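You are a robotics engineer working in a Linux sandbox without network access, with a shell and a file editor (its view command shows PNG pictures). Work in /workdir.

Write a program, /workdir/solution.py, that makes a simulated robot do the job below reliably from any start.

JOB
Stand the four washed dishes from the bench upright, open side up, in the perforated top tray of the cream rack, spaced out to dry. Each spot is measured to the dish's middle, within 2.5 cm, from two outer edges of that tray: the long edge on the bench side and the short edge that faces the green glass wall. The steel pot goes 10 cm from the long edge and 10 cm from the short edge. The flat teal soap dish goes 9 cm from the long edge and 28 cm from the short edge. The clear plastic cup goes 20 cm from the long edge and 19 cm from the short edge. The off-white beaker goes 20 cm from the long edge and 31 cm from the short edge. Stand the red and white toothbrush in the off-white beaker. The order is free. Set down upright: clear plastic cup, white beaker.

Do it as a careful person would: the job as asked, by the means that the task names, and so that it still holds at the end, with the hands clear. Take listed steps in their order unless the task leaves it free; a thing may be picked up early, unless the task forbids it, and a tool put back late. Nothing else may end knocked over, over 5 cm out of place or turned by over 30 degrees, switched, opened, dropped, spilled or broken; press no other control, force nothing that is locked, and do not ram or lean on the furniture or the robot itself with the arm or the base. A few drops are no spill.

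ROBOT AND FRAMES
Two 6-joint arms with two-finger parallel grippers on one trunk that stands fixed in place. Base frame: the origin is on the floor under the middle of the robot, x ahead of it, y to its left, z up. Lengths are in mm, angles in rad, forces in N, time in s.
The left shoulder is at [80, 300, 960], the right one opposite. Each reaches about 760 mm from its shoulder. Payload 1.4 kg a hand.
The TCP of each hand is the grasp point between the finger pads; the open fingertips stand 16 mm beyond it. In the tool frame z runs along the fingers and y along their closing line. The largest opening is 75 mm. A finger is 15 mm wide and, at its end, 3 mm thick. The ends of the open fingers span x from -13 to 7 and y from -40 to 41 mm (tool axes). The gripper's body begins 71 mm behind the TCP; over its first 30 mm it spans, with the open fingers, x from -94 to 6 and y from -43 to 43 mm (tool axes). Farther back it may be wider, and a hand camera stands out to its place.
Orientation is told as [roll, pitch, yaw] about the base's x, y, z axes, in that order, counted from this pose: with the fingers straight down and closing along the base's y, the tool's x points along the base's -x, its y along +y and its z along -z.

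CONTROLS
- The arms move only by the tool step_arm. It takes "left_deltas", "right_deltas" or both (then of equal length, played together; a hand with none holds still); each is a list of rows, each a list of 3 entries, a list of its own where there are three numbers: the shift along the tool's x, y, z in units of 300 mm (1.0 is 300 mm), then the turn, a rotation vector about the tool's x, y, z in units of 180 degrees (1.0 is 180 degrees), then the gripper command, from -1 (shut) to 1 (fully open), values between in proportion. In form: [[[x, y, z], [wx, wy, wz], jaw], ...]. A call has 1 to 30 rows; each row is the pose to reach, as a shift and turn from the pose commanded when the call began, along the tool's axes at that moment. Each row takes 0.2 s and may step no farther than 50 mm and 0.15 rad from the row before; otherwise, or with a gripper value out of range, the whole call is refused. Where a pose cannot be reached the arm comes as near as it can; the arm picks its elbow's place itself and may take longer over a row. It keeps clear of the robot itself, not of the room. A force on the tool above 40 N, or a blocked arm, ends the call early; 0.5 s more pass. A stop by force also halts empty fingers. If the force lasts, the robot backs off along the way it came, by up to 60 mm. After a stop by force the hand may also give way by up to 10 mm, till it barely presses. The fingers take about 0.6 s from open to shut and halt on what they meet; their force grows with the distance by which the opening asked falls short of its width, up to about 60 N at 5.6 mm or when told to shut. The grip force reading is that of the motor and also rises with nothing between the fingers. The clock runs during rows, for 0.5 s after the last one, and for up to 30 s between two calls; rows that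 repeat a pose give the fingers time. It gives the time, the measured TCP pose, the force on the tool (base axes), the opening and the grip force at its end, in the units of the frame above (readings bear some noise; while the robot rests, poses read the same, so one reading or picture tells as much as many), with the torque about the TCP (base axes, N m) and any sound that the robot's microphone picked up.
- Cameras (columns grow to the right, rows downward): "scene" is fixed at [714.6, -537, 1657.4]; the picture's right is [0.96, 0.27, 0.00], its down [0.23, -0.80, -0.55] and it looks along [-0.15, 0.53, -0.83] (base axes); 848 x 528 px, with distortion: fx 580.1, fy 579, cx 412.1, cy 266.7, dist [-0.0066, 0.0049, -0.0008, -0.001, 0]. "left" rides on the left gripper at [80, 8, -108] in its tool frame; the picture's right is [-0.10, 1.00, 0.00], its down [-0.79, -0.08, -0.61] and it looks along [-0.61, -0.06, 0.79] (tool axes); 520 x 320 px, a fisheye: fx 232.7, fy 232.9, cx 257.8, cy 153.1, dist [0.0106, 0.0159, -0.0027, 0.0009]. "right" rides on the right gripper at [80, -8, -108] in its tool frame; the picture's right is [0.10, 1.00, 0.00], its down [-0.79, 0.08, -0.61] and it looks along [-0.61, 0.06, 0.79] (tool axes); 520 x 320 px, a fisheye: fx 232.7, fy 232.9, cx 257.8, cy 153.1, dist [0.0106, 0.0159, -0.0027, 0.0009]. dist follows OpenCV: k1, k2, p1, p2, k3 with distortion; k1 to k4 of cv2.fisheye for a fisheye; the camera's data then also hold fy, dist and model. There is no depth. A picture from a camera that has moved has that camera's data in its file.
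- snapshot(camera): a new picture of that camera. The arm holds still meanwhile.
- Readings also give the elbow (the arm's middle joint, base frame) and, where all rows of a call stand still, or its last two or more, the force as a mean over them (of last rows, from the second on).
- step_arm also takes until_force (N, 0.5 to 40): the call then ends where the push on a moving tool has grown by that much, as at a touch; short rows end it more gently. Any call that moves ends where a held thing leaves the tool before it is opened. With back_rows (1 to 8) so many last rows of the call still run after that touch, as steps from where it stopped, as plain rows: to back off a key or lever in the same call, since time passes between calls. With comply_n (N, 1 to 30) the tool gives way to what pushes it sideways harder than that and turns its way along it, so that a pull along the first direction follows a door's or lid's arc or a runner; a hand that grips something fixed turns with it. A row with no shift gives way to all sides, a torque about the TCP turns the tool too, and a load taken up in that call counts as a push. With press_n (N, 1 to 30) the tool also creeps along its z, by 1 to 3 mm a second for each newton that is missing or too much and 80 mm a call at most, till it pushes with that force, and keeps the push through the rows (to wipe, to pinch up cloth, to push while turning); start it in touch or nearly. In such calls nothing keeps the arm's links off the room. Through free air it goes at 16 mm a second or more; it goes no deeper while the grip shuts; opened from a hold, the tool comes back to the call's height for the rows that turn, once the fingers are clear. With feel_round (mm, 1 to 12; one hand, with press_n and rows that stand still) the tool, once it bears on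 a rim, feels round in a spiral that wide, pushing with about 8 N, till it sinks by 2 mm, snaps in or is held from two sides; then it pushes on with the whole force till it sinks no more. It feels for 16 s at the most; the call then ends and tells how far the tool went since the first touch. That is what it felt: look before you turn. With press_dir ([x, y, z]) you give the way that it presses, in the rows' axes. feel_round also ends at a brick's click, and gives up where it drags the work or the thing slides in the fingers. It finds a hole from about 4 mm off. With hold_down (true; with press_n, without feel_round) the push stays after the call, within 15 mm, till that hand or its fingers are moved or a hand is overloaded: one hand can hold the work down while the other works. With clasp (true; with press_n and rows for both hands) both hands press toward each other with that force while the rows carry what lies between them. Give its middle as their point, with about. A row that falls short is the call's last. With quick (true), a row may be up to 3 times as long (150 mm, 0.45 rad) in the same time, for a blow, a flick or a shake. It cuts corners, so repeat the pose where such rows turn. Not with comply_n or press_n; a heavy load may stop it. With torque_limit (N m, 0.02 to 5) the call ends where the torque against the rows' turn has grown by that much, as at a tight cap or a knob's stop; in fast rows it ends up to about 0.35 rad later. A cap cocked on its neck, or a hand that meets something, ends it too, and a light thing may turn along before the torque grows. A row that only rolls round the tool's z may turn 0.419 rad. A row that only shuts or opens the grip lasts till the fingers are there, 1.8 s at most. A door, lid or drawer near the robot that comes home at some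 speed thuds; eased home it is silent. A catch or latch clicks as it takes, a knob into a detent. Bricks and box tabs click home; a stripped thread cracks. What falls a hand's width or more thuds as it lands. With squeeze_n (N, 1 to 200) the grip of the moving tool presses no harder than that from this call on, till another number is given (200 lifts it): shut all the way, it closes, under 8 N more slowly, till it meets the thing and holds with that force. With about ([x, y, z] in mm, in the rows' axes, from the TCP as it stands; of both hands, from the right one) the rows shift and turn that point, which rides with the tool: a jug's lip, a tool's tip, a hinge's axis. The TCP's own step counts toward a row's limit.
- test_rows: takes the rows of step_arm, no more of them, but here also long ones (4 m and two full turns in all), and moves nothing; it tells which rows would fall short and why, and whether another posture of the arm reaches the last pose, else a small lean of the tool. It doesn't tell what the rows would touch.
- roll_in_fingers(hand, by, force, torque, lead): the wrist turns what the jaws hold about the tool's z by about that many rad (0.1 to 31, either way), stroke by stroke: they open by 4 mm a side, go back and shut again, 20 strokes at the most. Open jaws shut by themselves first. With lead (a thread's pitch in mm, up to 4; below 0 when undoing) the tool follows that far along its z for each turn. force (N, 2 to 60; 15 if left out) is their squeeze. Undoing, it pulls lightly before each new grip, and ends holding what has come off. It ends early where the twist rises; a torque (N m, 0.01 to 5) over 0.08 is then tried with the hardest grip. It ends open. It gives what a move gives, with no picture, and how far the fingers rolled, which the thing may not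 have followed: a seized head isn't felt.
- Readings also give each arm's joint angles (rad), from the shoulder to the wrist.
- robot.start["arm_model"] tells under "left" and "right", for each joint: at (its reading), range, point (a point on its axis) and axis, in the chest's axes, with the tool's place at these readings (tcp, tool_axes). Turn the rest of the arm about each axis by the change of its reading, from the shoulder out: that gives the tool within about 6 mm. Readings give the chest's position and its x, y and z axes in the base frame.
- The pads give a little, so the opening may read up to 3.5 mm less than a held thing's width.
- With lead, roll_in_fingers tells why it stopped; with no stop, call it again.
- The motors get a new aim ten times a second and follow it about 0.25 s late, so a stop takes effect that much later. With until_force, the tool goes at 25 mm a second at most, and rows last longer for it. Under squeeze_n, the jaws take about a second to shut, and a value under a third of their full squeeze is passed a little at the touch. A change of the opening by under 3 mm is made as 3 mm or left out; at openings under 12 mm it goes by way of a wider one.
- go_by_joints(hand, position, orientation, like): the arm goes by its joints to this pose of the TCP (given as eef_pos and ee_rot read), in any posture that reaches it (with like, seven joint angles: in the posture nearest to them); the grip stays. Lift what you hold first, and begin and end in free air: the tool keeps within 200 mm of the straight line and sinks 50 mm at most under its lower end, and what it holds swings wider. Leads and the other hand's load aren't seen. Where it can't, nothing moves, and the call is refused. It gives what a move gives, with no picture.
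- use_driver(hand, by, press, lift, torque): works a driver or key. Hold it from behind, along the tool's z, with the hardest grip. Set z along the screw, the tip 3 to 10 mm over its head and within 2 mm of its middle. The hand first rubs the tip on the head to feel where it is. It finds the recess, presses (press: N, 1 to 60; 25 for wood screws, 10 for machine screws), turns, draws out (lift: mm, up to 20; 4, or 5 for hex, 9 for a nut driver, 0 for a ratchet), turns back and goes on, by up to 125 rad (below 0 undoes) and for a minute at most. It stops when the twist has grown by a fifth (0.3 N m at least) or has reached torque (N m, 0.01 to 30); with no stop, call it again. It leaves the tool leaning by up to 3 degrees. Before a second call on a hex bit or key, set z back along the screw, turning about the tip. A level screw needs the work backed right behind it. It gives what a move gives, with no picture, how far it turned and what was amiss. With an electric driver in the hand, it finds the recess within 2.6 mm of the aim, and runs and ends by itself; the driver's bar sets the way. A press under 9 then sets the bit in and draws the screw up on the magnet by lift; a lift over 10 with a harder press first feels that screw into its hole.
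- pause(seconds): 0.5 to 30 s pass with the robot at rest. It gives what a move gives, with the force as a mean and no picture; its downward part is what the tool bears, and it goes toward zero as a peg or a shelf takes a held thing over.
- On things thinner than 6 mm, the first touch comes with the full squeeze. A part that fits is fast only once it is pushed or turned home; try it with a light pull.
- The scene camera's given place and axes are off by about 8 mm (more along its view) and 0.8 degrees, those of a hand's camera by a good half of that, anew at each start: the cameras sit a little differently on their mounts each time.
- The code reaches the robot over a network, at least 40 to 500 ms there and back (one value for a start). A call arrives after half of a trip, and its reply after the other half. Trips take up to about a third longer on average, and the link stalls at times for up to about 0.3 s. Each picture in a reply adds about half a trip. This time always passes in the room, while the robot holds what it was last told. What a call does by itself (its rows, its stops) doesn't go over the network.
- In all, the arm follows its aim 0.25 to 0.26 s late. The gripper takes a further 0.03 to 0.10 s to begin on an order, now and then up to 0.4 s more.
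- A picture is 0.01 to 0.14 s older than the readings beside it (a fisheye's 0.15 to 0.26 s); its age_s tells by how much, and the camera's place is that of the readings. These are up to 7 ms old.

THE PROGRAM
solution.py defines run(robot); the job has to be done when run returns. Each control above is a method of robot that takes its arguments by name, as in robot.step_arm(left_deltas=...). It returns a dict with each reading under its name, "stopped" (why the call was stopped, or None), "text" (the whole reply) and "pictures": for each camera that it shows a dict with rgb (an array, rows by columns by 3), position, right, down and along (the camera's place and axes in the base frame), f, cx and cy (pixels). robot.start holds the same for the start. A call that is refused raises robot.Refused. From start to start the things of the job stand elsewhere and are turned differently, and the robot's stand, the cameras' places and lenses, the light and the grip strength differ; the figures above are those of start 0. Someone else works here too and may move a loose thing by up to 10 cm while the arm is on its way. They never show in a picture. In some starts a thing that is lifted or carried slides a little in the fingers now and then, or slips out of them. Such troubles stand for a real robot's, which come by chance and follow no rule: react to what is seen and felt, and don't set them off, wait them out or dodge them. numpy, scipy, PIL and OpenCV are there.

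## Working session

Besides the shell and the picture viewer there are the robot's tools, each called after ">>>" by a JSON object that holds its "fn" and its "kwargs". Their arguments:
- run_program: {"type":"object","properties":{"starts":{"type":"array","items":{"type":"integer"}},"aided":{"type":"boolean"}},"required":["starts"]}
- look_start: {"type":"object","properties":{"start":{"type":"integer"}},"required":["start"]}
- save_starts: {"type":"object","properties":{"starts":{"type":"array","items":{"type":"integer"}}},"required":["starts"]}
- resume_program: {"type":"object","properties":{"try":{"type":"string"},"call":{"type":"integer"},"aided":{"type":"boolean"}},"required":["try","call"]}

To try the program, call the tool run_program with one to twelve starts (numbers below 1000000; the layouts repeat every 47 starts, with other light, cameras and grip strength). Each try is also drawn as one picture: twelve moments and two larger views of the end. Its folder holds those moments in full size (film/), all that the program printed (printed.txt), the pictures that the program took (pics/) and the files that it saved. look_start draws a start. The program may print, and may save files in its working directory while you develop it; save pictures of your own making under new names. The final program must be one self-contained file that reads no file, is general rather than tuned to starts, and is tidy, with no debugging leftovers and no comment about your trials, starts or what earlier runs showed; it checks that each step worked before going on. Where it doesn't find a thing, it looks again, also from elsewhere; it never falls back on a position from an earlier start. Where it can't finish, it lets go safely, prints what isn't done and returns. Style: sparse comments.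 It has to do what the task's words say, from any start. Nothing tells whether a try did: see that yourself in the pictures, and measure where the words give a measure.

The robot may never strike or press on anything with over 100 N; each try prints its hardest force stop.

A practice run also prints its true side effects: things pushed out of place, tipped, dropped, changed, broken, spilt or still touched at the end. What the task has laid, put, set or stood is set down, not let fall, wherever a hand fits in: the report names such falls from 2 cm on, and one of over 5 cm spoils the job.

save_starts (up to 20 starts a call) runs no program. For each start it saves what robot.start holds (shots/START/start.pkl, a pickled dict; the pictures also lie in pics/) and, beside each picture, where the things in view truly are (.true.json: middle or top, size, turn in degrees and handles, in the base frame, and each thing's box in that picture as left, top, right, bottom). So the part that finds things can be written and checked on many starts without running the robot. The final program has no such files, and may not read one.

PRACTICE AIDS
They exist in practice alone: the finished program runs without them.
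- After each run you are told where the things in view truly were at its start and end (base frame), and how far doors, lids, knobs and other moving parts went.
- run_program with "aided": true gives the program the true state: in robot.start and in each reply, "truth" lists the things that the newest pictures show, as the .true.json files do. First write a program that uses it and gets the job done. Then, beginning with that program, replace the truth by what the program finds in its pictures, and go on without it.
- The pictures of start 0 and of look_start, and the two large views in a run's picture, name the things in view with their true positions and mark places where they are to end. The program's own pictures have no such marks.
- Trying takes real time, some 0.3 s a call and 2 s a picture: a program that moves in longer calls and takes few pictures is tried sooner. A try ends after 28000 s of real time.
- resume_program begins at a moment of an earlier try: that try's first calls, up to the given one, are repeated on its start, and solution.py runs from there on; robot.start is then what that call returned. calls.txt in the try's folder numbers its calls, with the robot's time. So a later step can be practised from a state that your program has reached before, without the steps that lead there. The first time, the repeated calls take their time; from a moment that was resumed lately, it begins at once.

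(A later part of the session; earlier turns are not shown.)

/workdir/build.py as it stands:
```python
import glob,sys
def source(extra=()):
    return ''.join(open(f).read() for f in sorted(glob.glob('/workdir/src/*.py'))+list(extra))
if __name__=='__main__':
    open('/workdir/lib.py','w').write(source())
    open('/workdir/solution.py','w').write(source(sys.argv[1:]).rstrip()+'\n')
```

```bash
cd /workdir && cat src/e_arm.py src/f_room.py
```

```text
# ---------------------------------------------------------------- moving an arm

class Setback(Exception):
    """A step did not work out; the job goes on from a fresh look."""


class Moved(Setback):
    """A thing is no longer where it was."""


HOME = np.array([0, 0.466, 1.628, 1.045, 0, 0])
PADS = np.array([[-5.0, -40, -12], [-5, 40, -12]])
FRICTION = np.radians([0.14, 0.2, 0.25, 0.22, 0.2, 0.2])
FRICTION_PER_TORQUE = np.radians([0, 0.05, 0.03, 0.05, 0, 0])


def gravity_torques(side, q):
    frames = link_frames(side, q)
    out = np.stack([np.cos(q[..., 0]), np.sin(q[..., 0]), 0 * q[..., 0]], -1)
    shoulder, elbow, end, _, hand = ((origin(frame) * out).sum(-1) / 100
                                     for frame in frames[:-1] + (frames[-1] @ shift(-40, 0, -110),))
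    return np.stack([0 * hand, 1.2 * elbow + 0.9 * end + hand - 3.1 * shoulder, 0.9 * end + hand - 1.9 * elbow,
                     hand - end, 0 * hand, 0 * hand], -1)


def joint_errors(side, q, errors):
    """Six offsets, and three joints that flex under gravity."""
    return errors[:6] + np.r_[0, errors[6:9], 0, 0] * gravity_torques(side, q)


def readings(side, q, errors):
    """What the joints read at these true angles.

    The readings leave out the shift that the errors give the tool at home, as far as 0.1 rad of any joint can do that.
    """
    at_home = origin(forward(side, HOME + joint_errors(side, HOME, errors)) - forward(side, HOME)) + errors[15:]
    tool = forward(side, q)
    amends = solve_joints(side, shift(at_home) @ tool) - solve_joints(side, tool)
    return q - joint_errors(side, q, errors) + amends * 0.1 / np.maximum(abs(amends).max(-1, keepdims=True), 0.1)


class Arm:
    """One arm, moved in true joint angles. Its commands lead the aim by the joints' friction and by their sag."""

    def __init__(self, robot, name, side):
        self.robot, self.name, self.side = robot, name, side
        self.reading = robot.start
        self.errors = self.usual_errors = np.r_[[0] * 6, 0.0004, 0.00115, 0.00115, [0] * 6, 2.9, -1.8 * side, 0]
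        view = View(robot.start["pictures"][name])
        self.given_mount = inverse(self.read_pose()) @ view.pose
        fingers = fit([view.at(self.given_mount)], Fingers(), np.eye(4), (3, 3, 6, 0.006, 0.006, 0.006),
                      pivot=self.given_mount, firmness=0.08).pose
        self.pads_in_view = apply(inverse(self.given_mount) @ fingers, PADS)
        self.opening, self.load = OPEN, None
        self.lead, self.sag = np.zeros(6), np.zeros(6)
        self.command = self.read_aim = solve_joints(side, self.read_pose())

    def read_pose(self):
        pose = shift(self.reading[self.name + "_eef_pos"])
        pose[:3, :3] = Rotation.from_euler("xyz", self.reading[self.name + "_ee_rot"]).as_matrix()
        return pose @ FINGERS_DOWN

    def true_joints(self, read):
        true = read
        for _ in range(6):
            true = true + read - self.read_joints(true)
        return true

    def read_joints(self, true):
        return readings(self.side, true, self.errors)

    @property
    def aim(self):
        return self.true_joints(self.read_aim)

    @property
    def joints(self):
        return self.true_joints(solve_joints(self.side, self.read_pose()))

    @property
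    def tool(self):
        return forward(self.side, self.joints)

    @property
    def miss(self):
        return origin(self.tool) - origin(forward(self.side, self.aim))

    @property
    def mount(self):
        return self.given_mount @ twist(self.errors[9:15])

    @property
    def gap(self):
        return self.reading[self.name + "_finger_gap"]

    def margin(self, q):
        """The angle left to the nearest joint limit."""
        read = self.read_joints(q)
        return np.minimum(np.minimum(read - JOINT_LOW, JOINT_HIGH - read).min(-1), (q - JOINT_LOW)[..., 2])

    def friction(self):
        return FRICTION + FRICTION_PER_TORQUE * abs(gravity_torques(self.side, self.read_aim))

    def joint_miss(self):
        """The turn of the joints that makes up for the miss, damped for when the arm is nearly straight."""
        back, weights = inverse(self.tool), np.repeat([1, 200], 3)
        slopes = untwist(back @ forward(self.side, self.joints + 1e-3 * np.eye(6))) * weights / 1e-3
        wanted = untwist(back @ forward(self.side, self.aim)) * weights
        return np.linalg.solve(slopes @ slopes.T + 45 ** 2 * np.eye(6), slopes @ wanted)

    def look(self):
        view = View(self.robot.snapshot(camera=self.name)["pictures"][self.name])
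        view.joints = solve_joints(self.side, view.pose @ inverse(self.given_mount))
        view.tool = forward(self.side, self.true_joints(view.joints))
        view.pose = view.tool @ self.mount
        return view.hide(placed(view.tool, hand_balls(self.side, self.gap, camera=False)), 0.5)

    def send(self, commands, openings, **options):
        for first in range(0, len(commands), 30):
            part = commands[first:first + 30]
            steps = untwist(inverse(forward(self.side, self.command)) @ forward(self.side, part))
            rows = [[(step[:3] / 300).tolist(), (step[3:] / np.pi).tolist(), float(2 * opening / OPEN - 1)]
                    for step, opening in zip(steps, openings[first:])]
            try:
                self.reading = self.robot.step_arm(**{self.name + "_deltas": rows}, **options)
            except self.robot.Refused as refusal:
                self.stay()
                raise Setback(f"a move of the {self.name} arm was refused: {refusal}")
            self.command = part[-1]
            expected = forward(self.side, self.command - self.lead - self.sag)
            if self.reading["stopped"] or norm(origin(self.read_pose()) - origin(expected)) > 40:
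                self.stay()
                self.command = self.read_aim
                if "left the tool" in (self.reading["stopped"] or ""):
                    self.load = None
                raise Setback(f"the {self.name} arm was stopped: {self.reading['stopped'] or 'it fell short'}")

    def stay(self):
        """Take the place where the tool has got to as the aim."""
        self.read_aim = solve_joints(self.side, self.read_pose())

    def follow(self, path, pace=36.0, correct=True):
        """Go through these joint angles by at most pace mm a row, making up for the last miss unless in touch."""
        if correct:
            if self.miss[Z] > 13:
                self.stay()
                raise Setback(f"the {self.name} arm is held up by something")
            error = self.joint_miss()
            lead = np.clip(self.lead + error, -self.friction(), self.friction())
            self.lead, self.sag = lead, np.clip(self.sag + self.lead + error - lead, -0.06, 0.06)
        commands = [self.command]
        for aim in np.clip(self.read_joints(np.array(path)), JOINT_LOW - 0.04, JOINT_HIGH + 0.04):
            change, self.read_aim = aim - self.read_aim, aim
            self.lead = np.clip(self.lead + 2 * change, -self.friction(), self.friction())
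            commands.append(np.clip(aim + self.lead + self.sag, JOINT_LOW - 0.06, JOINT_HIGH + 0.06))
        poses = forward(self.side, np.array(commands))
        steps = untwist(inverse(poses[:-1]) @ poses[1:])
        effort = np.r_[0, np.cumsum(np.maximum(norm(steps[:, :3]), 280 * norm(steps[:, 3:])) / pace + 1e-6)]
        marks = np.linspace(0, effort[-1], int(effort[-1]) + 2)[1:]
        self.send(np.stack([np.interp(marks, effort, column) for column in np.transpose(commands)], -1),
                  np.full(len(marks), self.opening))

    def settle(self, tolerance=2.0):
        for _ in range(3):
            if norm(self.miss) > tolerance:
                self.follow([self.aim], 5)

    def glide(self, tool, pace=12.0, correct=True):
        """Move the tool to this pose on a straight line."""
        start = forward(self.side, self.aim)
        path = solve_joints(self.side, start @ twist(np.linspace(0, 1, 9)[1:, None] * untwist(inverse(start) @ tool)))
        if self.margin(path).min() < -0.2 or norm(origin(forward(self.side, path[-1])) - origin(tool)) > 8:
            raise Setback(f"the {self.name} arm cannot reach that far")
        self.follow(path, pace, correct)

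    def touch_down(self, tool, beyond):
        """Come down to this pose, and up to so much lower, until the tool is held up."""
        self.glide(shift(0, 0, 7) @ tool, 8)
        touched_early = 8 < self.miss[Z] < 22
        if not touched_early:
            self.settle()
            for depth in np.arange(0, beyond + 0.1, 3.5):
                self.glide(shift(0, 0, -depth) @ tool, 4, correct=False)
                if self.miss[Z] > 3.5:
                    break
        self.stay()
        self.follow([self.aim], correct=False)

    def grip(self, opening, rows=1, **options):
        self.opening = opening
        self.send(np.tile(self.command, (rows, 1)), np.linspace(min(self.gap, OPEN), opening, rows + 1)[1:], **options)


# ---------------------------------------------------------------- keeping clear

def box_distance(points, low, high):
    outside = np.maximum(low - points, points - high)
    return norm(np.maximum(outside, 0)) + np.minimum(outside.max(-1), 0)


def clearance(balls, tray, things, sink=0.0):
    """The least room round each set of balls. Sink lowers bench and tray for fingertips and for what they hold."""
    room = np.full(balls.shape[:-1], 60.0)
    near = balls[..., Z] - balls[..., 3] < max([900] + [pose[Z, 3] + 2 * thing.size for thing, pose in things.items()]) + 60
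    points, radius = balls[near][:, :3], balls[near][:, 3]
    local = apply(inverse(tray), points) + [0, 0, TRAY_Z]
    across, height = abs(local[:, :2]), local[:, Z]
    edge = (across - TRAY_HALF).max(1)
    fence = np.minimum(abs(edge) - 5, norm(across - (TRAY_HALF - 16)) - 15)
    floors = np.minimum(np.hypot(np.maximum(BENCH_EDGE - local[:, X], 0), np.maximum(height - BENCH_Z, 0))
                        + np.minimum(height - BENCH_Z, 0), np.maximum(edge, height - TRAY_Z))
    distances = [floors + sink * (radius < 10),
                 np.hypot(np.maximum(fence, 0), np.maximum(height - RIM_Z, 0)) + np.minimum(np.maximum(fence, height - RIM_Z), 0),
                 box_distance(points, [-60, -425, 0], [178, 425, 872])]
    distances += [thing.distance(apply(inverse(pose), points)) for thing, pose in things.items()]
    room[near] = np.min(distances, 0) - radius
    return room.min(-1)


def route(arm, goal, tray, things):
    """A path in joint space that keeps clear. The load stays low and level, with room to slide in the fingers."""
    load, share = arm.load, np.linspace(0, 1, 25)
    margin = 22 if load and load[0].size < OPEN / 2 else 30
    line = arm.aim + share[:, None] * (goal - arm.aim)
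    arcs = np.sin(np.pi * share[:, None] * [1, 2, 3])
    scale = np.array([0.5, 0.7, 0.8, 1.2, 1, 1]) / np.array([[1], [2], [3]])

    def room(q):
        balls = arm_balls(arm.side, q, max(arm.gap, arm.opening))
        if load:
            balls = np.concatenate([balls, placed(shift(0, 0, -15) @ forward(arm.side, q) @ load[1], load[0].balls)], -2)
        return clearance(balls, tray, things)

    ends = room(line[[0, -1]])
    wanted = np.minimum(margin, np.minimum(ends[0] + 120 * share, ends[1] + 120 * (1 - share)))
    limit = min(0, arm.margin(line[[0, -1]]).min())

    def cost(bends):
        q = line + arcs @ (bends * scale)
        total = (np.maximum(wanted - room(q), 0) ** 2).sum(1) / 40 + 30 * (bends ** 2).sum((1, 2))
        if load:
            carried = forward(arm.side, q) @ load[1]
            total += carried[..., Z, 3].mean(1) / 10 + 30 * (1 - carried[..., Z, Z]).mean(1) * (load[0] is not BRUSH)
        return total + 500 * np.maximum(limit - arm.margin(q), 0).sum(1)

    random = np.random.default_rng(0)
    best = np.zeros((1, 3, 6))
    if load or (room(line) < wanted - 1e-6).any():
        for step in range(14):
            a, b, c = best[random.integers(len(best), size=(3, 50))]
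            trials = np.vstack([best, a + 0.5 * (b - c) + 0.2 * 0.78 ** step * random.normal(size=a.shape)])
            best = trials[np.argsort(cost(trials))[:6]]
    path = line + arcs @ (best[0] * scale)
    if (room(path) < np.minimum(wanted - 12, 6)).any() or arm.margin(path).min() < limit - 0.03:
        raise Setback(f"there is no clear way for the {arm.name} arm")
    return path[1:]
```

```bash
cd /workdir && cat src/g_grasps.py src/h_calibration.py
```

```text
# ---------------------------------------------------------------- choosing a grasp

BACK_OFF, LIFT, HOVER = 55.0, 32.0, 46.0

# Ways to take a thing. In its frame: the tool on arrival, and once the shutting fingers have lined the thing up.
# A grasp that is not firm only serves to bring the thing to where a firm one can take it; one of no width drags it.
Grasps = collections.namedtuple("Grasps", "arrival shut opening width cost firm", defaults=[True])
Plan = collections.namedtuple("Plan", "thing arm arrival held opening width firm")


def leaning(tilt, depth):
    """The tool leaning toward -x, with the lowest corner of its fingertips this far below the origin."""
    return shift(-8 * np.sin(tilt), 0, TIP * np.cos(tilt) + 7 * abs(np.sin(tilt)) - depth) @ turn(Y, -tilt) @ FINGERS_DOWN


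def brush_grasps(opening, firm):
    places = [-78, -70, -40, -28, -15, 10] if firm else [-70, -40, -15, 10, 30, 50, 70]
    along, tilt, askew, flip = grid(places, np.radians(np.arange(-50, 51, 2.5 if firm else 10)),
                                    np.radians(np.arange(-30, 31, 10)), [0, np.pi]).T
    at = shift(along, 0, 0) @ turn(Z, flip)
    cost = 12 * askew ** 2 + abs(along + 30 * firm) / 20 + 3 * (along < -60) + 2 * (along < -70) + (34 - opening) / 3
    return Grasps(at @ turn(Z, askew) @ leaning(tilt, 0), at @ leaning(tilt, 0), opening, 6, cost, firm)


def brush_hooks():
    """The shut fingertips on the toothbrush's neck, to pull it by its head. They lean sideways to reach far."""
    yaw, lean, rise, side = np.radians(grid(np.arange(-40, 41, 10), [30, 38, 46, 54], [0, 9, 18], [-90, 90])).T
    first, last = (shift(-52, 0, BRUSH.height + 4) @ turn(Z, yaw) @ turn(Y, -angle) @ turn(Z, side) @ leaning(0, 0)
                   for angle in (lean, lean - rise))
    return Grasps(first, last, 0, 0, 7 + 6 * yaw ** 2 + lean, False)


def outside_grasps(tub, shortfalls, firm, steepest=75):
    yaw, tilt, depth, short = grid(np.radians(np.arange(0, 360, 10)), np.radians(np.arange(-steepest, steepest + 1, 5)),
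                                   [31, 22, 13], shortfalls).T
    poses = backed_off(shift(0, 0, tub.height - depth) @ turn(Z, yaw) @ turn(Y, -tilt) @ FINGERS_DOWN, short)
    return Grasps(poses, poses, OPEN, 2 * tub.radius(tub.height - 10),
                  tilt ** 2 + (31 - depth) ** 2 / 110 + short ** 2 / 30, firm)


def rim_grasps(tub):
    index, tilt, askew, flip = grid(np.arange(36), np.radians(np.arange(-60, 61, 10)),
                                    np.radians(np.arange(0, 51, 10) if tub.height < tub.size else [0]), [0, np.pi]).T
    depth = min(tub.height - 6, 0.42 * tub.size)
    points, outward = (part[index.astype(int)] for part in
                       tub.ring(36, tub.radius(tub.height - depth / 2) - tub.lip / 2, tub.height - depth / 2))
    wall = shift(points) @ turn(Z, np.arctan2(outward[:, Y], outward[:, X]) - np.pi / 2) @ turn(X, -tub.flare)
    hand = turn(Z, flip) @ leaning(tilt, depth / 2)
    corner = (not tub.is_round) * abs(outward[:, X] * outward[:, Y])
    lever = norm(points[:, :2]) / 40 + abs(np.cross(points, outward)[:, Z]) / 10
    return Grasps(wall @ turn(X, -askew) @ hand, wall @ hand, 20 + depth, tub.lip,
                  1.5 * tilt ** 2 + 10 * askew + 4 * (askew > 0.5) + 12 * corner + lever + 3 * (tub.size < OPEN / 2))


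def rim_hooks(tub):
    """The open fingers astride the near wall, to pull a vessel that is too far off to be gripped squarely."""
    ways = rim_grasps(tub)
    fingers, inward = ways.arrival[:, :2, Z], -origin(ways.arrival)[:, :2]
    square = (fingers * inward).sum(1) > 0.75 * norm(fingers) * norm(inward)
    return Grasps(ways.arrival[square], ways.arrival[square], ways.opening, 0, 0.2 * ways.cost[square] + 1, False)


def grasps(thing, pose):
    if thing is BRUSH:
        ways = [brush_grasps(opening, firm) for firm in (True, False) for opening in (34, 20)]
        return ways + [brush_hooks()] if (apply(pose, thing.balls[:, :3])[:, Z] < BENCH_Z + 12).all() else ways
    if thing is POT:
        return [rim_grasps(thing), rim_hooks(thing)]
    if thing.size > OPEN / 2:
        return [rim_grasps(thing)]
    loose = outside_grasps(thing, [16, 20, 24], False) if upright(pose) else outside_grasps(thing, [1], False, 135)
    return [outside_grasps(thing, [1, 6, 12], True), rim_grasps(thing), loose]


def goal_pose(thing, tray):
    return tray @ shift(TRAY_HALF[X] - thing.spot[0], thing.spot[1] - TRAY_HALF[Y], 0)


def destinations(thing, tray, things):
    """Poses in which the thing may be let go, the poses just before them, and their costs."""
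    yaws = np.radians(np.arange(0, 360, 10))
    if thing is not BRUSH:
        poses = goal_pose(thing, tray) @ turn(Z, yaws)
        return poses, shift(0, 0, HOVER) @ poses, 0 * yaws
    yaw, lean, spin = grid(yaws[::3], np.radians([7, 16]), yaws[::2]).T
    poses = brush_in(things[BEAKER], yaw, lean, spin)
    tips = apply(poses, np.array([[87, 0, BRUSH.axis_z]]))[:, 0]
    return poses, shift(origin(things[BEAKER]) + [0, 0, BEAKER.height + 34] - tips) @ poses, 6 * lean


def stopovers(plan, pose, tool, tray):
    """Destinations for a thing that is to be taken anew: nearer to the hand, or laid so that it is easy to take."""
    thing = plan.thing
    if thing is BRUSH and plan.width:
        x, y, yaw = grid([275, 300], np.arange(-60, 181, 60), np.radians(np.arange(0, 360, 30))).T
        poses, costs = tray @ shift(x, y, BENCH_Z - TRAY_Z) @ turn(Z, yaw), 16 - 4 * np.cos(yaw) + abs(y) / 100
    elif upright(pose):
        way, shares = tool[:3, Z] * [-1, -1, 0], np.array([1, 0.77, 0.54, 0.31])
        way *= (105 if thing is POT else 65) / (norm(way) + 0.01)
        poses, costs = shift(np.outer(shares, way)) @ pose, 17 - 13 * shares
    else:
        x, y, yaw = grid([245, 270, 295], np.arange(-150, 301, 30), np.radians([-130, -110, 110, 130])).T
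        lying = turn(Z, -np.arctan2(pose[Y, Z], pose[X, Z])) @ shift(-apply(pose, thing.anchor[None])[0]) @ pose
        poses = tray @ shift(x, y, 0) @ turn(Z, yaw) @ lying
        poses[:, Z, 3] = BENCH_Z + thing.foot
        costs = 8 + norm(origin(poses) - origin(pose)) / 60
    on_bench = origin(inverse(tray) @ poses)[:, X] > BENCH_EDGE + (60 if thing is POT else 35)
    return poses, shift(0, 0, LIFT) @ poses, np.where(on_bench | over_tray(pose, tray), costs, np.inf)


def hand_cost(arm, tools, gap, tray, things, extra=None):
    """For each row of tool poses: a cost that grows as joints near their limits and the hand nears things."""
    q = solve_joints(arm.side, tools)
    margin = arm.margin(q).min(1)
    cost = np.where(margin > 0.02, np.maximum(0.25 - margin, 0) * 12, np.inf)
    for part in np.array_split(np.flatnonzero(margin > 0.02), 1 + len(q) // 400):
        room = clearance(arm_balls(arm.side, q[part], gap), tray, things, sink=30).min(1, initial=60)
        if extra:
            room = np.minimum(room, extra(part))
        cost[part] += np.where(room > 3, np.maximum(22 - room, 0) ** 2 / 40, np.inf)
    return cost


def backed_off(tool, distance):
    return tool @ shift(0, 0, -np.asarray(distance, float))


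def retreat(thing):
    """How far the hand backs off after letting go: the toothbrush needs room to settle in the beaker."""
    return 2 * BACK_OFF if thing is BRUSH else BACK_OFF


def pick_costs(arm, thing, pose, arrival, opening, tray, others):
    tools = backed_off((pose @ arrival)[:, None], [0, 15, 35, BACK_OFF])

    def round_thing(part):
        balls = placed(inverse(pose) @ tools[part], hand_balls(arm.side, opening))
        return 3 * (thing.distance(balls[..., :3], hollow=True) - balls[..., 3]).min((1, 2))

    return hand_cost(arm, tools, opening, tray, others, round_thing)


def best_place(plan, held, tray, things):
    """The cheapest destination for a thing that sits in the hand like this: its cost and its two poses."""
    thing, grip = plan.thing, inverse(held)
    others = beside = bystanders(things, thing)
    ends, overs, costs = (destinations(thing, tray, others) if plan.firm
                          else stopovers(plan, things[thing], things[thing] @ grip, tray))
    final = ends @ grip
    tools = np.stack([final, overs @ grip, backed_off(final, 25), backed_off(final, retreat(thing))], 1)
    if thing is BRUSH and plan.firm:
        costs = costs + 2.5 + 9 * (ends[:, :2, X] * final[:, :2, Z]).sum(1)
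        beside = {other: pose for other, pose in others.items() if other is not BEAKER}

    def round_load(part):
        return 10 + clearance(placed(ends[part], thing.balls), tray, beside, sink=40)

    costs = costs + hand_cost(plan.arm, tools, plan.opening, tray, others, round_load)
    return costs.min(), ends[costs.argmin()], overs[costs.argmin()]


def stands(brush):
    return brush is not None and brush[Z, X] < -0.7


def bystanders(things, thing):
    """What stays where it is while this thing is carried."""
    riders = (BEAKER, BRUSH) if thing is BEAKER and stands(things.get(BRUSH)) else (thing,)
    return {other: pose for other, pose in things.items() if other not in riders}


def choose_grasp(arms, thing, tray, things, failed):
    """The cheapest plan for taking the thing to its place, or None. Grasps like the failed ones cost more."""
    others = {other: pose for other, pose in things.items() if other is not thing}
    best, bound = None, np.inf
    for ways, arm in itertools.product(grasps(thing, things[thing]), arms):
        costs = ways.cost + pick_costs(arm, thing, things[thing], ways.arrival, ways.opening, tray, others)
        for plan in failed:
            if plan.thing is thing and plan.arm is arm:
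                costs = costs + 4 * (norm(untwist(plan.held @ ways.shut) / np.repeat([12, 0.3], 3)) < 1)
        for i in np.argsort(costs)[:60]:
            if costs[i] >= bound:
                break
            plan = Plan(thing, arm, ways.arrival[i], inverse(ways.shut[i]), ways.opening, ways.width, ways.firm)
            cost = costs[i] + best_place(plan, plan.held, tray, things)[0]
            if cost < bound:
                best, bound = plan, cost
    return best


# ---------------------------------------------------------------- calibration

# An arm's errors: its joints' offsets, their flex, the twist of the camera on its mount, the tool's shift at home.
ERROR_SPREAD = np.r_[[0.008] * 3, 0.05, 0.04, 0.04, 0.0006, 0.0004, 0.0003, 3, 3, 6, [0.006] * 3, [1.5] * 3]


def viewpoints(arm, target, tray, things):
    """Postures from which the hand's camera sees the target well, each as unlike the earlier ones as can be."""
    q = np.random.default_rng(1).uniform([-1.2, -0.7, 0.7, 0, -1, -1.7], [1.2, 1, 2.6, 1.35, 1, 1.7], (60000, 6))
    camera = forward(arm.side, q) @ arm.mount
    middle = origin(inverse(camera) @ target)
    reach = norm(middle)
    q = q[(middle @ [0, -0.3, 0.954] > 0.95 * reach) & (reach < 350) & (camera[:, Z, 3] - TRAY_Z > 0.66 * reach)]
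    q = q[clearance(arm_balls(arm.side, q, OPEN), tray, things) > 35]
    apart = -norm(q - q.sum(0) / max(len(q), 1))
    for count in range(len(q)):
        chosen = q[apart.argmax()]
        yield chosen
        distance = norm((q - chosen) * [2, 2, 2, 1, 1, 0.6])
        apart = np.minimum(apart, distance) if count else distance


def adjust(arms, tray, sights):
    """Fit the arms' errors and the tray's pose to the cameras' poses over the tray; gives that pose."""
    spread = np.r_[15, 15, 0.02, ERROR_SPREAD, ERROR_SPREAD]
    usual = np.r_[0, 0, 0, arms[0].usual_errors, arms[1].usual_errors]

    def moved(values):
        return tray @ shift(values[0], values[1], 0) @ turn(Z, values[2])

    def misfit(values):
        parts = [(values - usual) / spread]
        for arm, errors in zip(arms, values[3:].reshape(2, -1)):
            mount = arm.given_mount @ twist(errors[9:15])
            parts.append((apply(inverse(mount), PADS) - arm.pads_in_view).ravel() / 0.6)
            if sights[arm]:
                q, seen = map(np.array, zip(*sights[arm]))
                true = solve_joints(arm.side, moved(values) @ seen @ inverse(mount))
                read, expected = forward(arm.side, np.array([q, readings(arm.side, true, errors)])) @ mount
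                parts.append((untwist(inverse(expected) @ read) / np.repeat([1.3, 0.0045], 3)).ravel())
        return np.concatenate(parts)

    values = least_squares(misfit, np.r_[0, 0, 0, arms[0].errors, arms[1].errors], loss="soft_l1", f_scale=2,
                           x_scale=spread, ftol=1e-4).x
    arms[0].errors, arms[1].errors = values[3:].reshape(2, -1)
    return moved(values)
```

```bash
cd /workdir && cat src/i_job.py
```

```text
# ---------------------------------------------------------------- the job

FOUND = 0.25
CLEAR_FIT = {DISH: 0.46, CUP: 0.31, BEAKER: 0.33, BRUSH: 0.45, POT: 0.33}
ROUNDS = 22
BRUSH_SWEEP = Tub("the room that the toothbrush may lean into", 165, 68, 0, 0, None, None, None)


class Job:
    def __init__(self, robot):
        self.robot = robot
        self.arms = [Arm(robot, "left", 1), Arm(robot, "right", -1)]
        self.scene = self.first_scene = self.without_arms(View(robot.start["pictures"]["scene"]))
        self.tray = None
        self.things, self.missing, self.lost = {}, list(THINGS), set()
        self.doubts, self.failed = [], []
        self.alarms, self.tries = collections.Counter(), collections.Counter()
        self.strict = True

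    def without_arms(self, view):
        for arm in self.arms:
            view.hide(arm_balls(arm.side, arm.joints, arm.gap, upper_arm=True), 8)
        return view

    def look(self):
        view = View(self.robot.snapshot(camera="scene")["pictures"]["scene"]).at(self.scene.pose)
        return self.without_arms(view)

    def obstacles(self):
        things = {**self.things, **(UNSEEN if set(self.missing) - self.lost else {})}
        if stands(things.get(BRUSH)):
            things[BRUSH_SWEEP] = things[BEAKER]
        return things

    def park(self, arm):
        """Draw the arm aside, to where it hides least of the tray and the bench."""
        area = apply(self.tray, grid(np.arange(-130, 480, 20), np.arange(-300, 440, 20), [0, 50]))
        postures = np.array([(arm.side * swing, *rest, 0, 0) for swing in (0.6, 0.3, 0.9, 1.2)
                             for rest in ((-0.1, 1.75, 1.1), (-0.5, 2.15, 0.9), (-0.5, 1.3, 1.2))])
        blank = copy.copy(self.scene)

        def hidden(q):
            blank.clear = np.ones_like(self.scene.clear)
            blank.hide(arm_balls(arm.side, q, OPEN, upper_arm=True), 8)
            return (~blank.sees(area)).sum() + 30 * norm(q - postures[0])

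        goal = min(postures, key=hidden)
        if abs(goal - arm.aim).max() > 0.1:
            try:
                path = route(arm, goal, self.tray, self.obstacles())
            except Setback:
                path = [arm.aim - [0, 0.35, 0, 0, 0, 0], goal]
            arm.follow(path)

    def views(self, arm, target, count):
        for q in itertools.islice(viewpoints(arm, target, self.tray, self.obstacles()), count):
            with contextlib.suppress(Setback):
                arm.follow(route(arm, q, self.tray, self.obstacles()))
                yield arm.look()

    def first_views(self):
        yield self.scene
        for swing in (0, 0.6, 1.2):
            for arm in self.arms:
                arm.follow([np.r_[arm.side * swing, arm.aim[1:]]])
            yield self.look()
            yield from (arm.look() for arm in self.arms)

    def calibrate(self):
        for arm in self.arms:
            arm.follow([arm.aim - [0, 0.35, 0, 0, 0, 0]])
        self.tray = next((tray for tray in map(find_tray, self.first_views()) if tray is not None), None)
        if self.tray is None:
            raise Setback("the rack's tray is nowhere to be seen")
        for arm in self.arms:
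            self.park(arm)
        rough, sights = self.tray, {arm: [] for arm in self.arms}
        for arm in self.arms:
            for view in self.views(arm, self.tray, 14):
                found = register(view, self.tray)
                if found:
                    sights[arm].append((view.joints, found[0]))
                    self.tray = adjust(self.arms, rough, sights)
                if len(sights[arm]) == 7:
                    break
            self.park(arm)
        view = self.look()
        found = register(view, rough) or register(self.scene, rough)
        if not found or min(map(len, sights.values())) < 3:
            raise Setback("the cameras cannot make out the tray's holes")
        self.scene = self.first_scene = view.at(self.tray @ found[0])

    def doubted(self, thing, pose):
        """How often the hand's camera has failed to find the thing at this place."""
        return sum(other is thing and norm(origin(pose) - origin(place)) < 12 for other, place in self.doubts)

    def locate(self, views, thing, stayed):
        """The likeliest pose of the thing in these pictures, or None. Stayed: merit and pose where it last was."""
        def credit(merit, pose):
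            return merit - 0.07 * self.doubted(thing, pose)

        rests = [copy.copy(view) for view in views]
        for rest, other in itertools.product(rests, set(THINGS) - {BRUSH, *self.missing}):
            rest.hide_thing(other, self.things[other])
        tipped = thing in self.things and credit(*stayed) < FOUND + 0.1
        results = [stayed] + [result for rest in rests for result in sightings(rest, thing, self.tray, tipped)]
        for i, (merit, pose) in enumerate(results):
            if len(views) > 1 and merit > FOUND and self.surprising(thing, pose):
                results[i] = agreed_merit(rests, thing, pose, self.tray), pose
        if len(views) > 1 and thing is BRUSH and self.handled_brush():
            results += [standing_brush(views, self.tray, self.things[BEAKER]), *propped_brush(views, self.tray)]
        merit, pose = max(results, key=lambda result: credit(*result))
        return pose if merit > FOUND else None

    def handled_brush(self):
        return any(plan.thing is BRUSH and plan.width for plan in self.failed) or stands(self.things.get(BRUSH))

    def surprising(self, thing, pose):
        """Whether the thing may have been knocked or dropped to get there."""
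        last = self.things.get(thing, pose)
        stayed = upright(pose) == upright(last) and norm(origin(pose) - origin(last)) < 15
        if (stayed and not self.doubted(thing, pose)) or (thing is BRUSH and stands(pose)):
            return False
        return (not upright(pose) or over_tray(pose, self.tray) or over_tray(last, self.tray)
                or (thing is BRUSH and self.handled_brush()))

    def find(self, *views):
        """Look for the missing things, first for those that seem to be where they last were.

        Gives the surprising poses that only one picture speaks for.
        """
        view, hints = views[0], []
        stayed = {thing: (0, self.tray) for thing in self.missing}
        for thing in set(self.missing) & set(self.things):
            last = self.things[thing]
            if thing is BRUSH and stands(last):
                merit, pose = standing_brush([view], self.tray, self.things[BEAKER])
            else:
                tint = ground_tint(view, thing, self.tray, over_tray(last, self.tray))
                merit, pose = rate(view, thing, tint, last if thing is BRUSH else settled(thing, last, self.tray))
            stayed[thing] = 1.25 * merit, pose
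        for thing in sorted(self.missing, key=lambda thing: (stayed[thing][0] < FOUND + 0.1, thing is CUP, thing is BRUSH)):
            pose = self.locate(views, thing, stayed[thing])
            if pose is not None and len(views) == 1 and self.surprising(thing, pose):
                hints.append(pose)
                self.lost.discard(thing)
            elif pose is not None:
                self.things[thing] = pose
                self.missing.remove(thing)
        return hints

    def survey(self):
        """Find all things with the scene camera, and those that it misses with the hands' cameras."""
        view = self.look()
        view.compare(self.first_scene)
        if unchanged(self.scene, view, apply(self.tray, on_floor(HOLES))) < 0.3:
            moved = find_tray(view)
            self.tray = self.tray if moved is None else moved
        self.scene, self.missing = view, list(THINGS)
        hints = self.find(view)
        places = hints + [self.things[thing] for thing in self.missing if thing in self.things]
        for place in places + list(self.tray @ shift([0, 300, 300, 300], [0, 50, -200, 300], 0)):
            arm = self.arms[int(place[Y, 3] < 0)]
            if set(self.missing) - self.lost:
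                for view in self.views(arm, place, 1):
                    self.find(view, self.scene)
                self.park(arm)
        self.lost = set(self.missing)

    def watch(self, arm, scene):
        """Make sure in this scene picture that the things are still where they were."""
        things = self.things
        if arm.load:
            scene.hide_thing(arm.load[0], arm.tool @ arm.load[1])
            things = bystanders(things, arm.load[0])
        for thing, pose in things.items():
            needed = 0.4 - 0.1 * self.alarms[thing]
            if thing not in self.missing and unchanged(self.scene, scene, apply(pose, thing.balls[:, :3])) < needed:
                self.alarms[thing] += 1
                self.missing.append(thing)
                raise Moved(f"the {thing.name} has been moved")

    def facing(self, view, thing, pose):
        return view.facing(apply(pose, thing.anchor[None])[0], self.tray, bystanders(self.things, thing))

    def travel(self, arm, tool):
        path = route(arm, solve_joints(arm.side, tool), self.tray, bystanders(self.things, arm.load and arm.load[0]))
        arm.follow(path[:18], 22 if arm.load else 36)
        arm.follow(path[18:], 20 if arm.load else 30)

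    def approach(self, plan):
        """Bring the open fingers round the thing, taking its pose anew on the way in."""
        arm, thing = plan.arm, plan.thing
        arm.opening = plan.opening
        self.travel(arm, backed_off(self.things[thing] @ plan.arrival, BACK_OFF))
        for distance in (30, 12):
            pose, hand, scene = self.things[thing], arm.look(), self.look()
            self.watch(arm, scene)
            views = [self.facing(view, thing, pose) for view in ((hand, scene) if thing is BRUSH else (hand,))]
            spread = on_ground(thing, pose, 3.5, 2 if thing is BRUSH else 3.5)
            found = fit(views, thing, pose, spread)
            if thing is not BRUSH and not upright(pose):
                other = fit(views, thing, end_for_end(thing, pose, self.tray), spread)
                if other.quality > found.quality + 0.04:
                    self.things[thing] = other.pose
                    raise Moved(f"the {thing.name} lies the other way round")
            if found.seen > 12 and found.quality < CLEAR_FIT[thing] * 0.75 ** self.doubted(thing, pose):
                self.doubts.append((thing, pose))
                raise Moved(f"the {thing.name} is not where it seemed to be")
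            self.things[thing] = found.pose
            tool = found.pose @ plan.arrival
            arm.glide(backed_off(tool, distance))
        if thing is BRUSH:
            arm.touch_down(tool, 7 if plan.firm else 14)
        else:
            arm.settle()
            arm.glide(tool, 5)
            arm.settle(3)

    def lift(self, plan):
        arm, thing = plan.arm, plan.thing
        arm.grip(0, squeeze_n=thing.squeeze)
        if not max(plan.width - 6, 0.5) < arm.gap < plan.width + 12:
            raise Setback(f"the fingers missed the {thing.name}")
        arm.load = thing, plan.held
        arm.stay()
        arm.glide(shift(0, 0, LIFT) @ backed_off(arm.tool, 10), 6, correct=False)
        arm.settle(8)
        self.see_load(arm)

    def see_load(self, arm):
        """Take the load's pose in the hand anew from the pictures."""
        thing, held = arm.load
        hand, scene = arm.look(), self.look()
        tool = hand.tool
        views = [self.facing(view, thing, tool @ held) for view in (hand, scene)]
        spread = np.array([4, 1.5, 4, 0.06, 0.08, 0.06])
        near, far = (fit(views, thing, tool @ held, scale * spread, pivot=tool) for scale in (1, 2.5))
        found = far if far.evidence > near.evidence + 2 else near
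        if found.quality > (0.4 if thing is BRUSH else 0.22):
            now = inverse(tool) @ found.pose
            arm.load = thing, now @ turn(Z, -heading(inverse(held) @ now) * thing.is_round)
        elif self.strict:
            raise Setback(f"the {thing.name} does not sit in the hand as it should")
        self.watch(arm, scene)

    def destination(self, plan):
        """Where to let go of the load, and the pose just before that."""
        cost, end, over = best_place(plan, plan.arm.load[1], self.tray, self.things)
        if not np.isfinite(cost):
            raise Setback(f"the {plan.thing.name} cannot be set down the way it sits in the hand")
        return end, over

    def drag(self, plan):
        """Draw the thing nearer under the fingertips."""
        arm, thing = plan.arm, plan.thing
        sink = arm.tool[Z, 3] - 7 - (self.things[thing] @ plan.arrival)[Z, 3]
        self.things[thing] = best_place(plan, plan.held, self.tray, self.things)[1]
        arm.glide(shift(0, 0, -7) @ arm.tool, 4, correct=False)
        arm.glide(shift(0, 0, sink) @ self.things[thing] @ inverse(plan.held), 6, correct=False)
        arm.stay()
        arm.glide(shift(0, 0, HOVER) @ arm.tool, correct=False)

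    def set_down(self, plan, end, over):
        arm, thing = plan.arm, plan.thing
        self.travel(arm, over @ inverse(arm.load[1]))
        self.see_load(arm)
        grip = inverse(arm.load[1])
        arm.glide(over @ grip)
        try:
            if thing is BRUSH and stands(end):
                arm.settle()
                arm.glide(shift(0, 0, 40) @ end @ grip, 10)
            arm.touch_down(end @ grip, 10.5)
        except Setback:
            arm.glide(over @ grip, correct=False)
            raise
        self.things[thing], arm.load = end, None
        arm.grip(plan.opening, rows=4)
        arm.glide(backed_off(arm.tool, 25))
        arm.glide(backed_off(forward(arm.side, arm.aim), retreat(thing) - 25), 16)

    def withdraw(self, plan):
        """After a setback: put back what the hand still holds, let go and rise clear."""
        arm, thing = plan.arm, plan.thing
        for attempts_left in (2, 1, 0):
            if arm.load:
                with contextlib.suppress(Setback):
                    arm.follow([arm.aim - [0, 0.05, 0, 0, 0, 0]], 10)
                    self.see_load(arm)
                    end = self.things[thing] if attempts_left else settled(thing, arm.tool @ arm.load[1], self.tray)
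                    self.set_down(plan, end, shift(0, 0, LIFT) @ end)
        arm.load = None
        arm.grip(plan.opening, rows=4)
        arm.stay()
        arm.follow([arm.aim - [0, 0.04, 0, 0, 0, 0]], 10)
        arm.follow([arm.aim + [0, -0.22, 0.12, 0, 0, 0]], 20)

    def fetch(self, plan):
        self.tries[plan.thing] += 1
        self.strict = sum(earlier.thing is plan.thing for earlier in self.failed) < 3
        try:
            self.approach(plan)
            if plan.width:
                self.lift(plan)
                self.set_down(plan, *self.destination(plan))
            else:
                self.drag(plan)
            if not plan.firm:
                self.failed.append(plan)
        except Setback as setback:
            print(setback)
            if not isinstance(setback, Moved):
                self.failed.append(plan)
            self.strict = False
            self.withdraw(plan)

    def in_place(self, thing, tolerance=18):
        if thing in self.missing:
            return False
        pose = self.things[thing]
        if thing is BRUSH:
            return stands(pose) and BEAKER not in self.missing and upright(self.things[BEAKER])
        return upright(pose) and norm(origin(pose) - origin(goal_pose(thing, self.tray))) < tolerance

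    def next_plan(self):
        for thing in sorted(THINGS, key=lambda thing: self.tries[thing] // 5):
            ready = thing is not BRUSH or self.in_place(BEAKER, 22)
            if ready and thing not in self.missing and not self.in_place(thing) and self.tries[thing] < 10:
                plan = choose_grasp(self.arms, thing, self.tray, self.things, self.failed)
                if plan:
                    return plan
        return None

    def work(self):
        self.calibrate()
        for rounds_left in range(ROUNDS, -1, -1):
            try:
                for arm in self.arms:
                    self.park(arm)
                self.survey()
                plan = rounds_left and self.next_plan()
                if not plan:
                    return
                self.fetch(plan)
            except Setback as setback:
                print(setback)


def run(robot):
    job = Job(robot)
    try:
        job.work()
    except Setback as setback:
        print(setback)
    undone = [thing.name for thing in THINGS if not job.in_place(thing, 23)]
    print("Not in place: " + ", ".join(undone) if undone else "Everything is in place.")
```

```bash
cd /workdir && python3 build.py verb.py dbg.py && cat verb.py dbg.py | head -120
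```

```text
VERBOSE = 2


# ================= DEBUG
import pickle, time, traceback
np.set_printoptions(precision=1, suppress=True, linewidth=200)
LOG = []
SEEN = {}; STATE = {}
class Spy:
    def __init__(s, r): s.r = r; s.start = r.start; s.Refused = r.Refused; s.n = 0; s.pics = 0; s.note(r.start)
    def note(s, out):
        for t in out.get('truth') or []: SEEN[t['name'].split()[-1]] = t
    def __getattr__(s, k):
        def f(**kw):
            out = getattr(s.r, k)(**kw); s.n += 1; s.note(out)
            LOG.append((s.n, k, kw, {a: b for a, b in out.items() if a != 'arm_model'}))
            if k == 'snapshot' and 'JOB' in globals(): STATE[s.n] = {KEYS[t]: p for t, p in JOB.things.items() if t in KEYS}
            if out.get('stopped'): print('STOPPED', out['stopped'])
            extra = [l for l in out['text'].split('\n') if l and not l.startswith(('time_s', 'left', 'right', 'chest'))]
            if extra and k != 'snapshot': say('TEXT', extra[:3])
            return out
        return f
def wrap(owner, name, after):
    get = (lambda: globals()[name]) if owner is None else (lambda: getattr(owner, name))
    inner = get()
    def f(*a, **k):
        t = time.time(); r = inner(*a, **k); after(r, time.time() - t, *a, **k); return r
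    if owner is None: globals()[name] = f
    else: setattr(owner, name, f)
def d6(p): e = untwist(p); return np.r_[e[:3], np.degrees(e[3:])]
def miss(arm): return arm.miss
KEYS = {POT: 'pot', DISH: 'dish', CUP: 'cup', BEAKER: 'beaker', BRUSH: 'toothbrush'}
def versus(thing, pose):
    t = SEEN.get(KEYS[thing]); tr = SEEN.get('tray')
    if not t or not tr: return ''
    true = shift(tr['top']) @ turn(Z, np.radians(tr['yaw'] + 90))
    mid = [0, 3, 5.] if thing is BRUSH else [0, 0, thing.height / 2]
    return f"err {apply(inverse(JOB.tray) @ pose, np.array([mid]))[0] - apply(inverse(true), np.array([t['centre']], float))[0]} tilt {t['tilt']}/{np.degrees(np.arccos(min(1, abs(pose[2, 0 if thing is BRUSH else 2])))):.0f}"
OUT = open('dbg.txt', 'w'); _print = print
def print(*a):
    _print(f'#{SPY.n}', *a); say(*a)
def say(*a): _print(f'#{SPY.n}', *a, file=OUT, flush=True)
VERBOSE = globals().get('VERBOSE', 1)
def _send(r, t, arm, aims, *a, **k):
    if VERBOSE > 1: say('   send', len(aims), 'miss', miss(arm), 'F', arm.reading[arm.name + '_wrist_force'], 'gap', arm.gap)
wrap(Arm, 'send', _send)
wrap(Arm, 'touch_down', lambda r, t, arm, tool, b: say('down', origin(arm.tool) - origin(tool)))
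wrap(Arm, 'grip', lambda r, t, arm, o, *a, **k: say('grip', o, 'gap', arm.gap, 'F', arm.reading[arm.name + '_finger_force'], 'miss', miss(arm)))
def _fit(r, t, views, thing, pose, spread, tint=None, **k):
    if thing in KEYS and views[0].fisheye and tint is None:
        say('fit', len(views), thing.name, f'q {r[1]:.2f} seen {r[2]:.0f} ev {r[3]:.1f}', 'moved', d6(inverse(pose) @ r[0]), versus(thing, r[0]))
        FITS.append((SPY.n - 1, KEYS[thing], [v.pose for v in views], pose, tuple(r), views[0].tool))
FITS = []
wrap(None, 'fit', _fit)
wrap(None, 'choose_grasp', lambda r, t, arms, thing, tray, things, failed: say('PLAN', thing.name, r and (r.arm.name, f'firm {r.firm} open {r.opening} place {best_place(r, r.held, tray, things)[0]:.1f} tilt {np.degrees(np.arccos(-(things[thing] @ r.arrival)[2, 2])):.0f} askew {norm(d6(r.held @ r.arrival)[3:]):.0f}', origin(r.arrival).round().tolist())))
wrap(Job, 'calibrate', lambda r, t, job: say('CAL', f'{t:.0f}s', origin(job.tray), np.degrees(heading(job.tray)).round(1), SEEN.get('tray'), [(np.degrees(a.errors[:6]), a.errors[6:9] * 1000, a.errors[9:12]) for a in job.arms]))
wrap(Job, 'survey', lambda r, t, job, *a, **k: say('SURVEY', [(KEYS[th], origin(inverse(job.tray) @ p).round().tolist(), versus(th, p)) for th, p in job.things.items() if th in KEYS]))
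def _unch(r, t, a, b, pts):
    if r < 0.7: say('unchanged', round(r, 2), origin(inverse(JOB.tray) @ shift(pts.mean(0))).round().tolist())
wrap(None, 'unchanged', _unch)
wrap(Job, 'locate', lambda r, t, job, views, thing, stayed: (r is None or 0 < stayed[0] < .35 or views[0].fisheye or job.surprising(thing, r)) and say('locate', thing.name, 'hand' if views[0].fisheye else '', f'stayed {stayed[0]:.2f}', r is not None and (origin(inverse(job.tray) @ r).round().tolist(), 'upright', upright(r), 'surprise', job.surprising(thing, r))))
wrap(None, 'agreed_merit', lambda r, t, views, thing, pose, tray: say('agreed', thing.name, round(r, 2), origin(inverse(tray) @ pose).round().tolist(), upright(pose)))
def _init(r, t, job, robot):
    global JOB; JOB = job
wrap(Job, '__init__', _init)
_run = run
def run(robot):
    global SPY
    SPY = Spy(robot); t = time.time()
    try:
        _run(SPY)
    except Exception:
        print(traceback.format_exc())
    print(f'time {time.time() - t:.0f} cpu {time.process_time():.0f}')
    pickle.dump(dict(log=LOG, state=STATE, mounts=[a.given_mount for a in JOB.arms], fits=FITS, tray=JOB.tray, scene=JOB.scene.pose, errors=[a.errors for a in JOB.arms], start=dict(robot.start)), open('log.pkl', 'wb'))
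```

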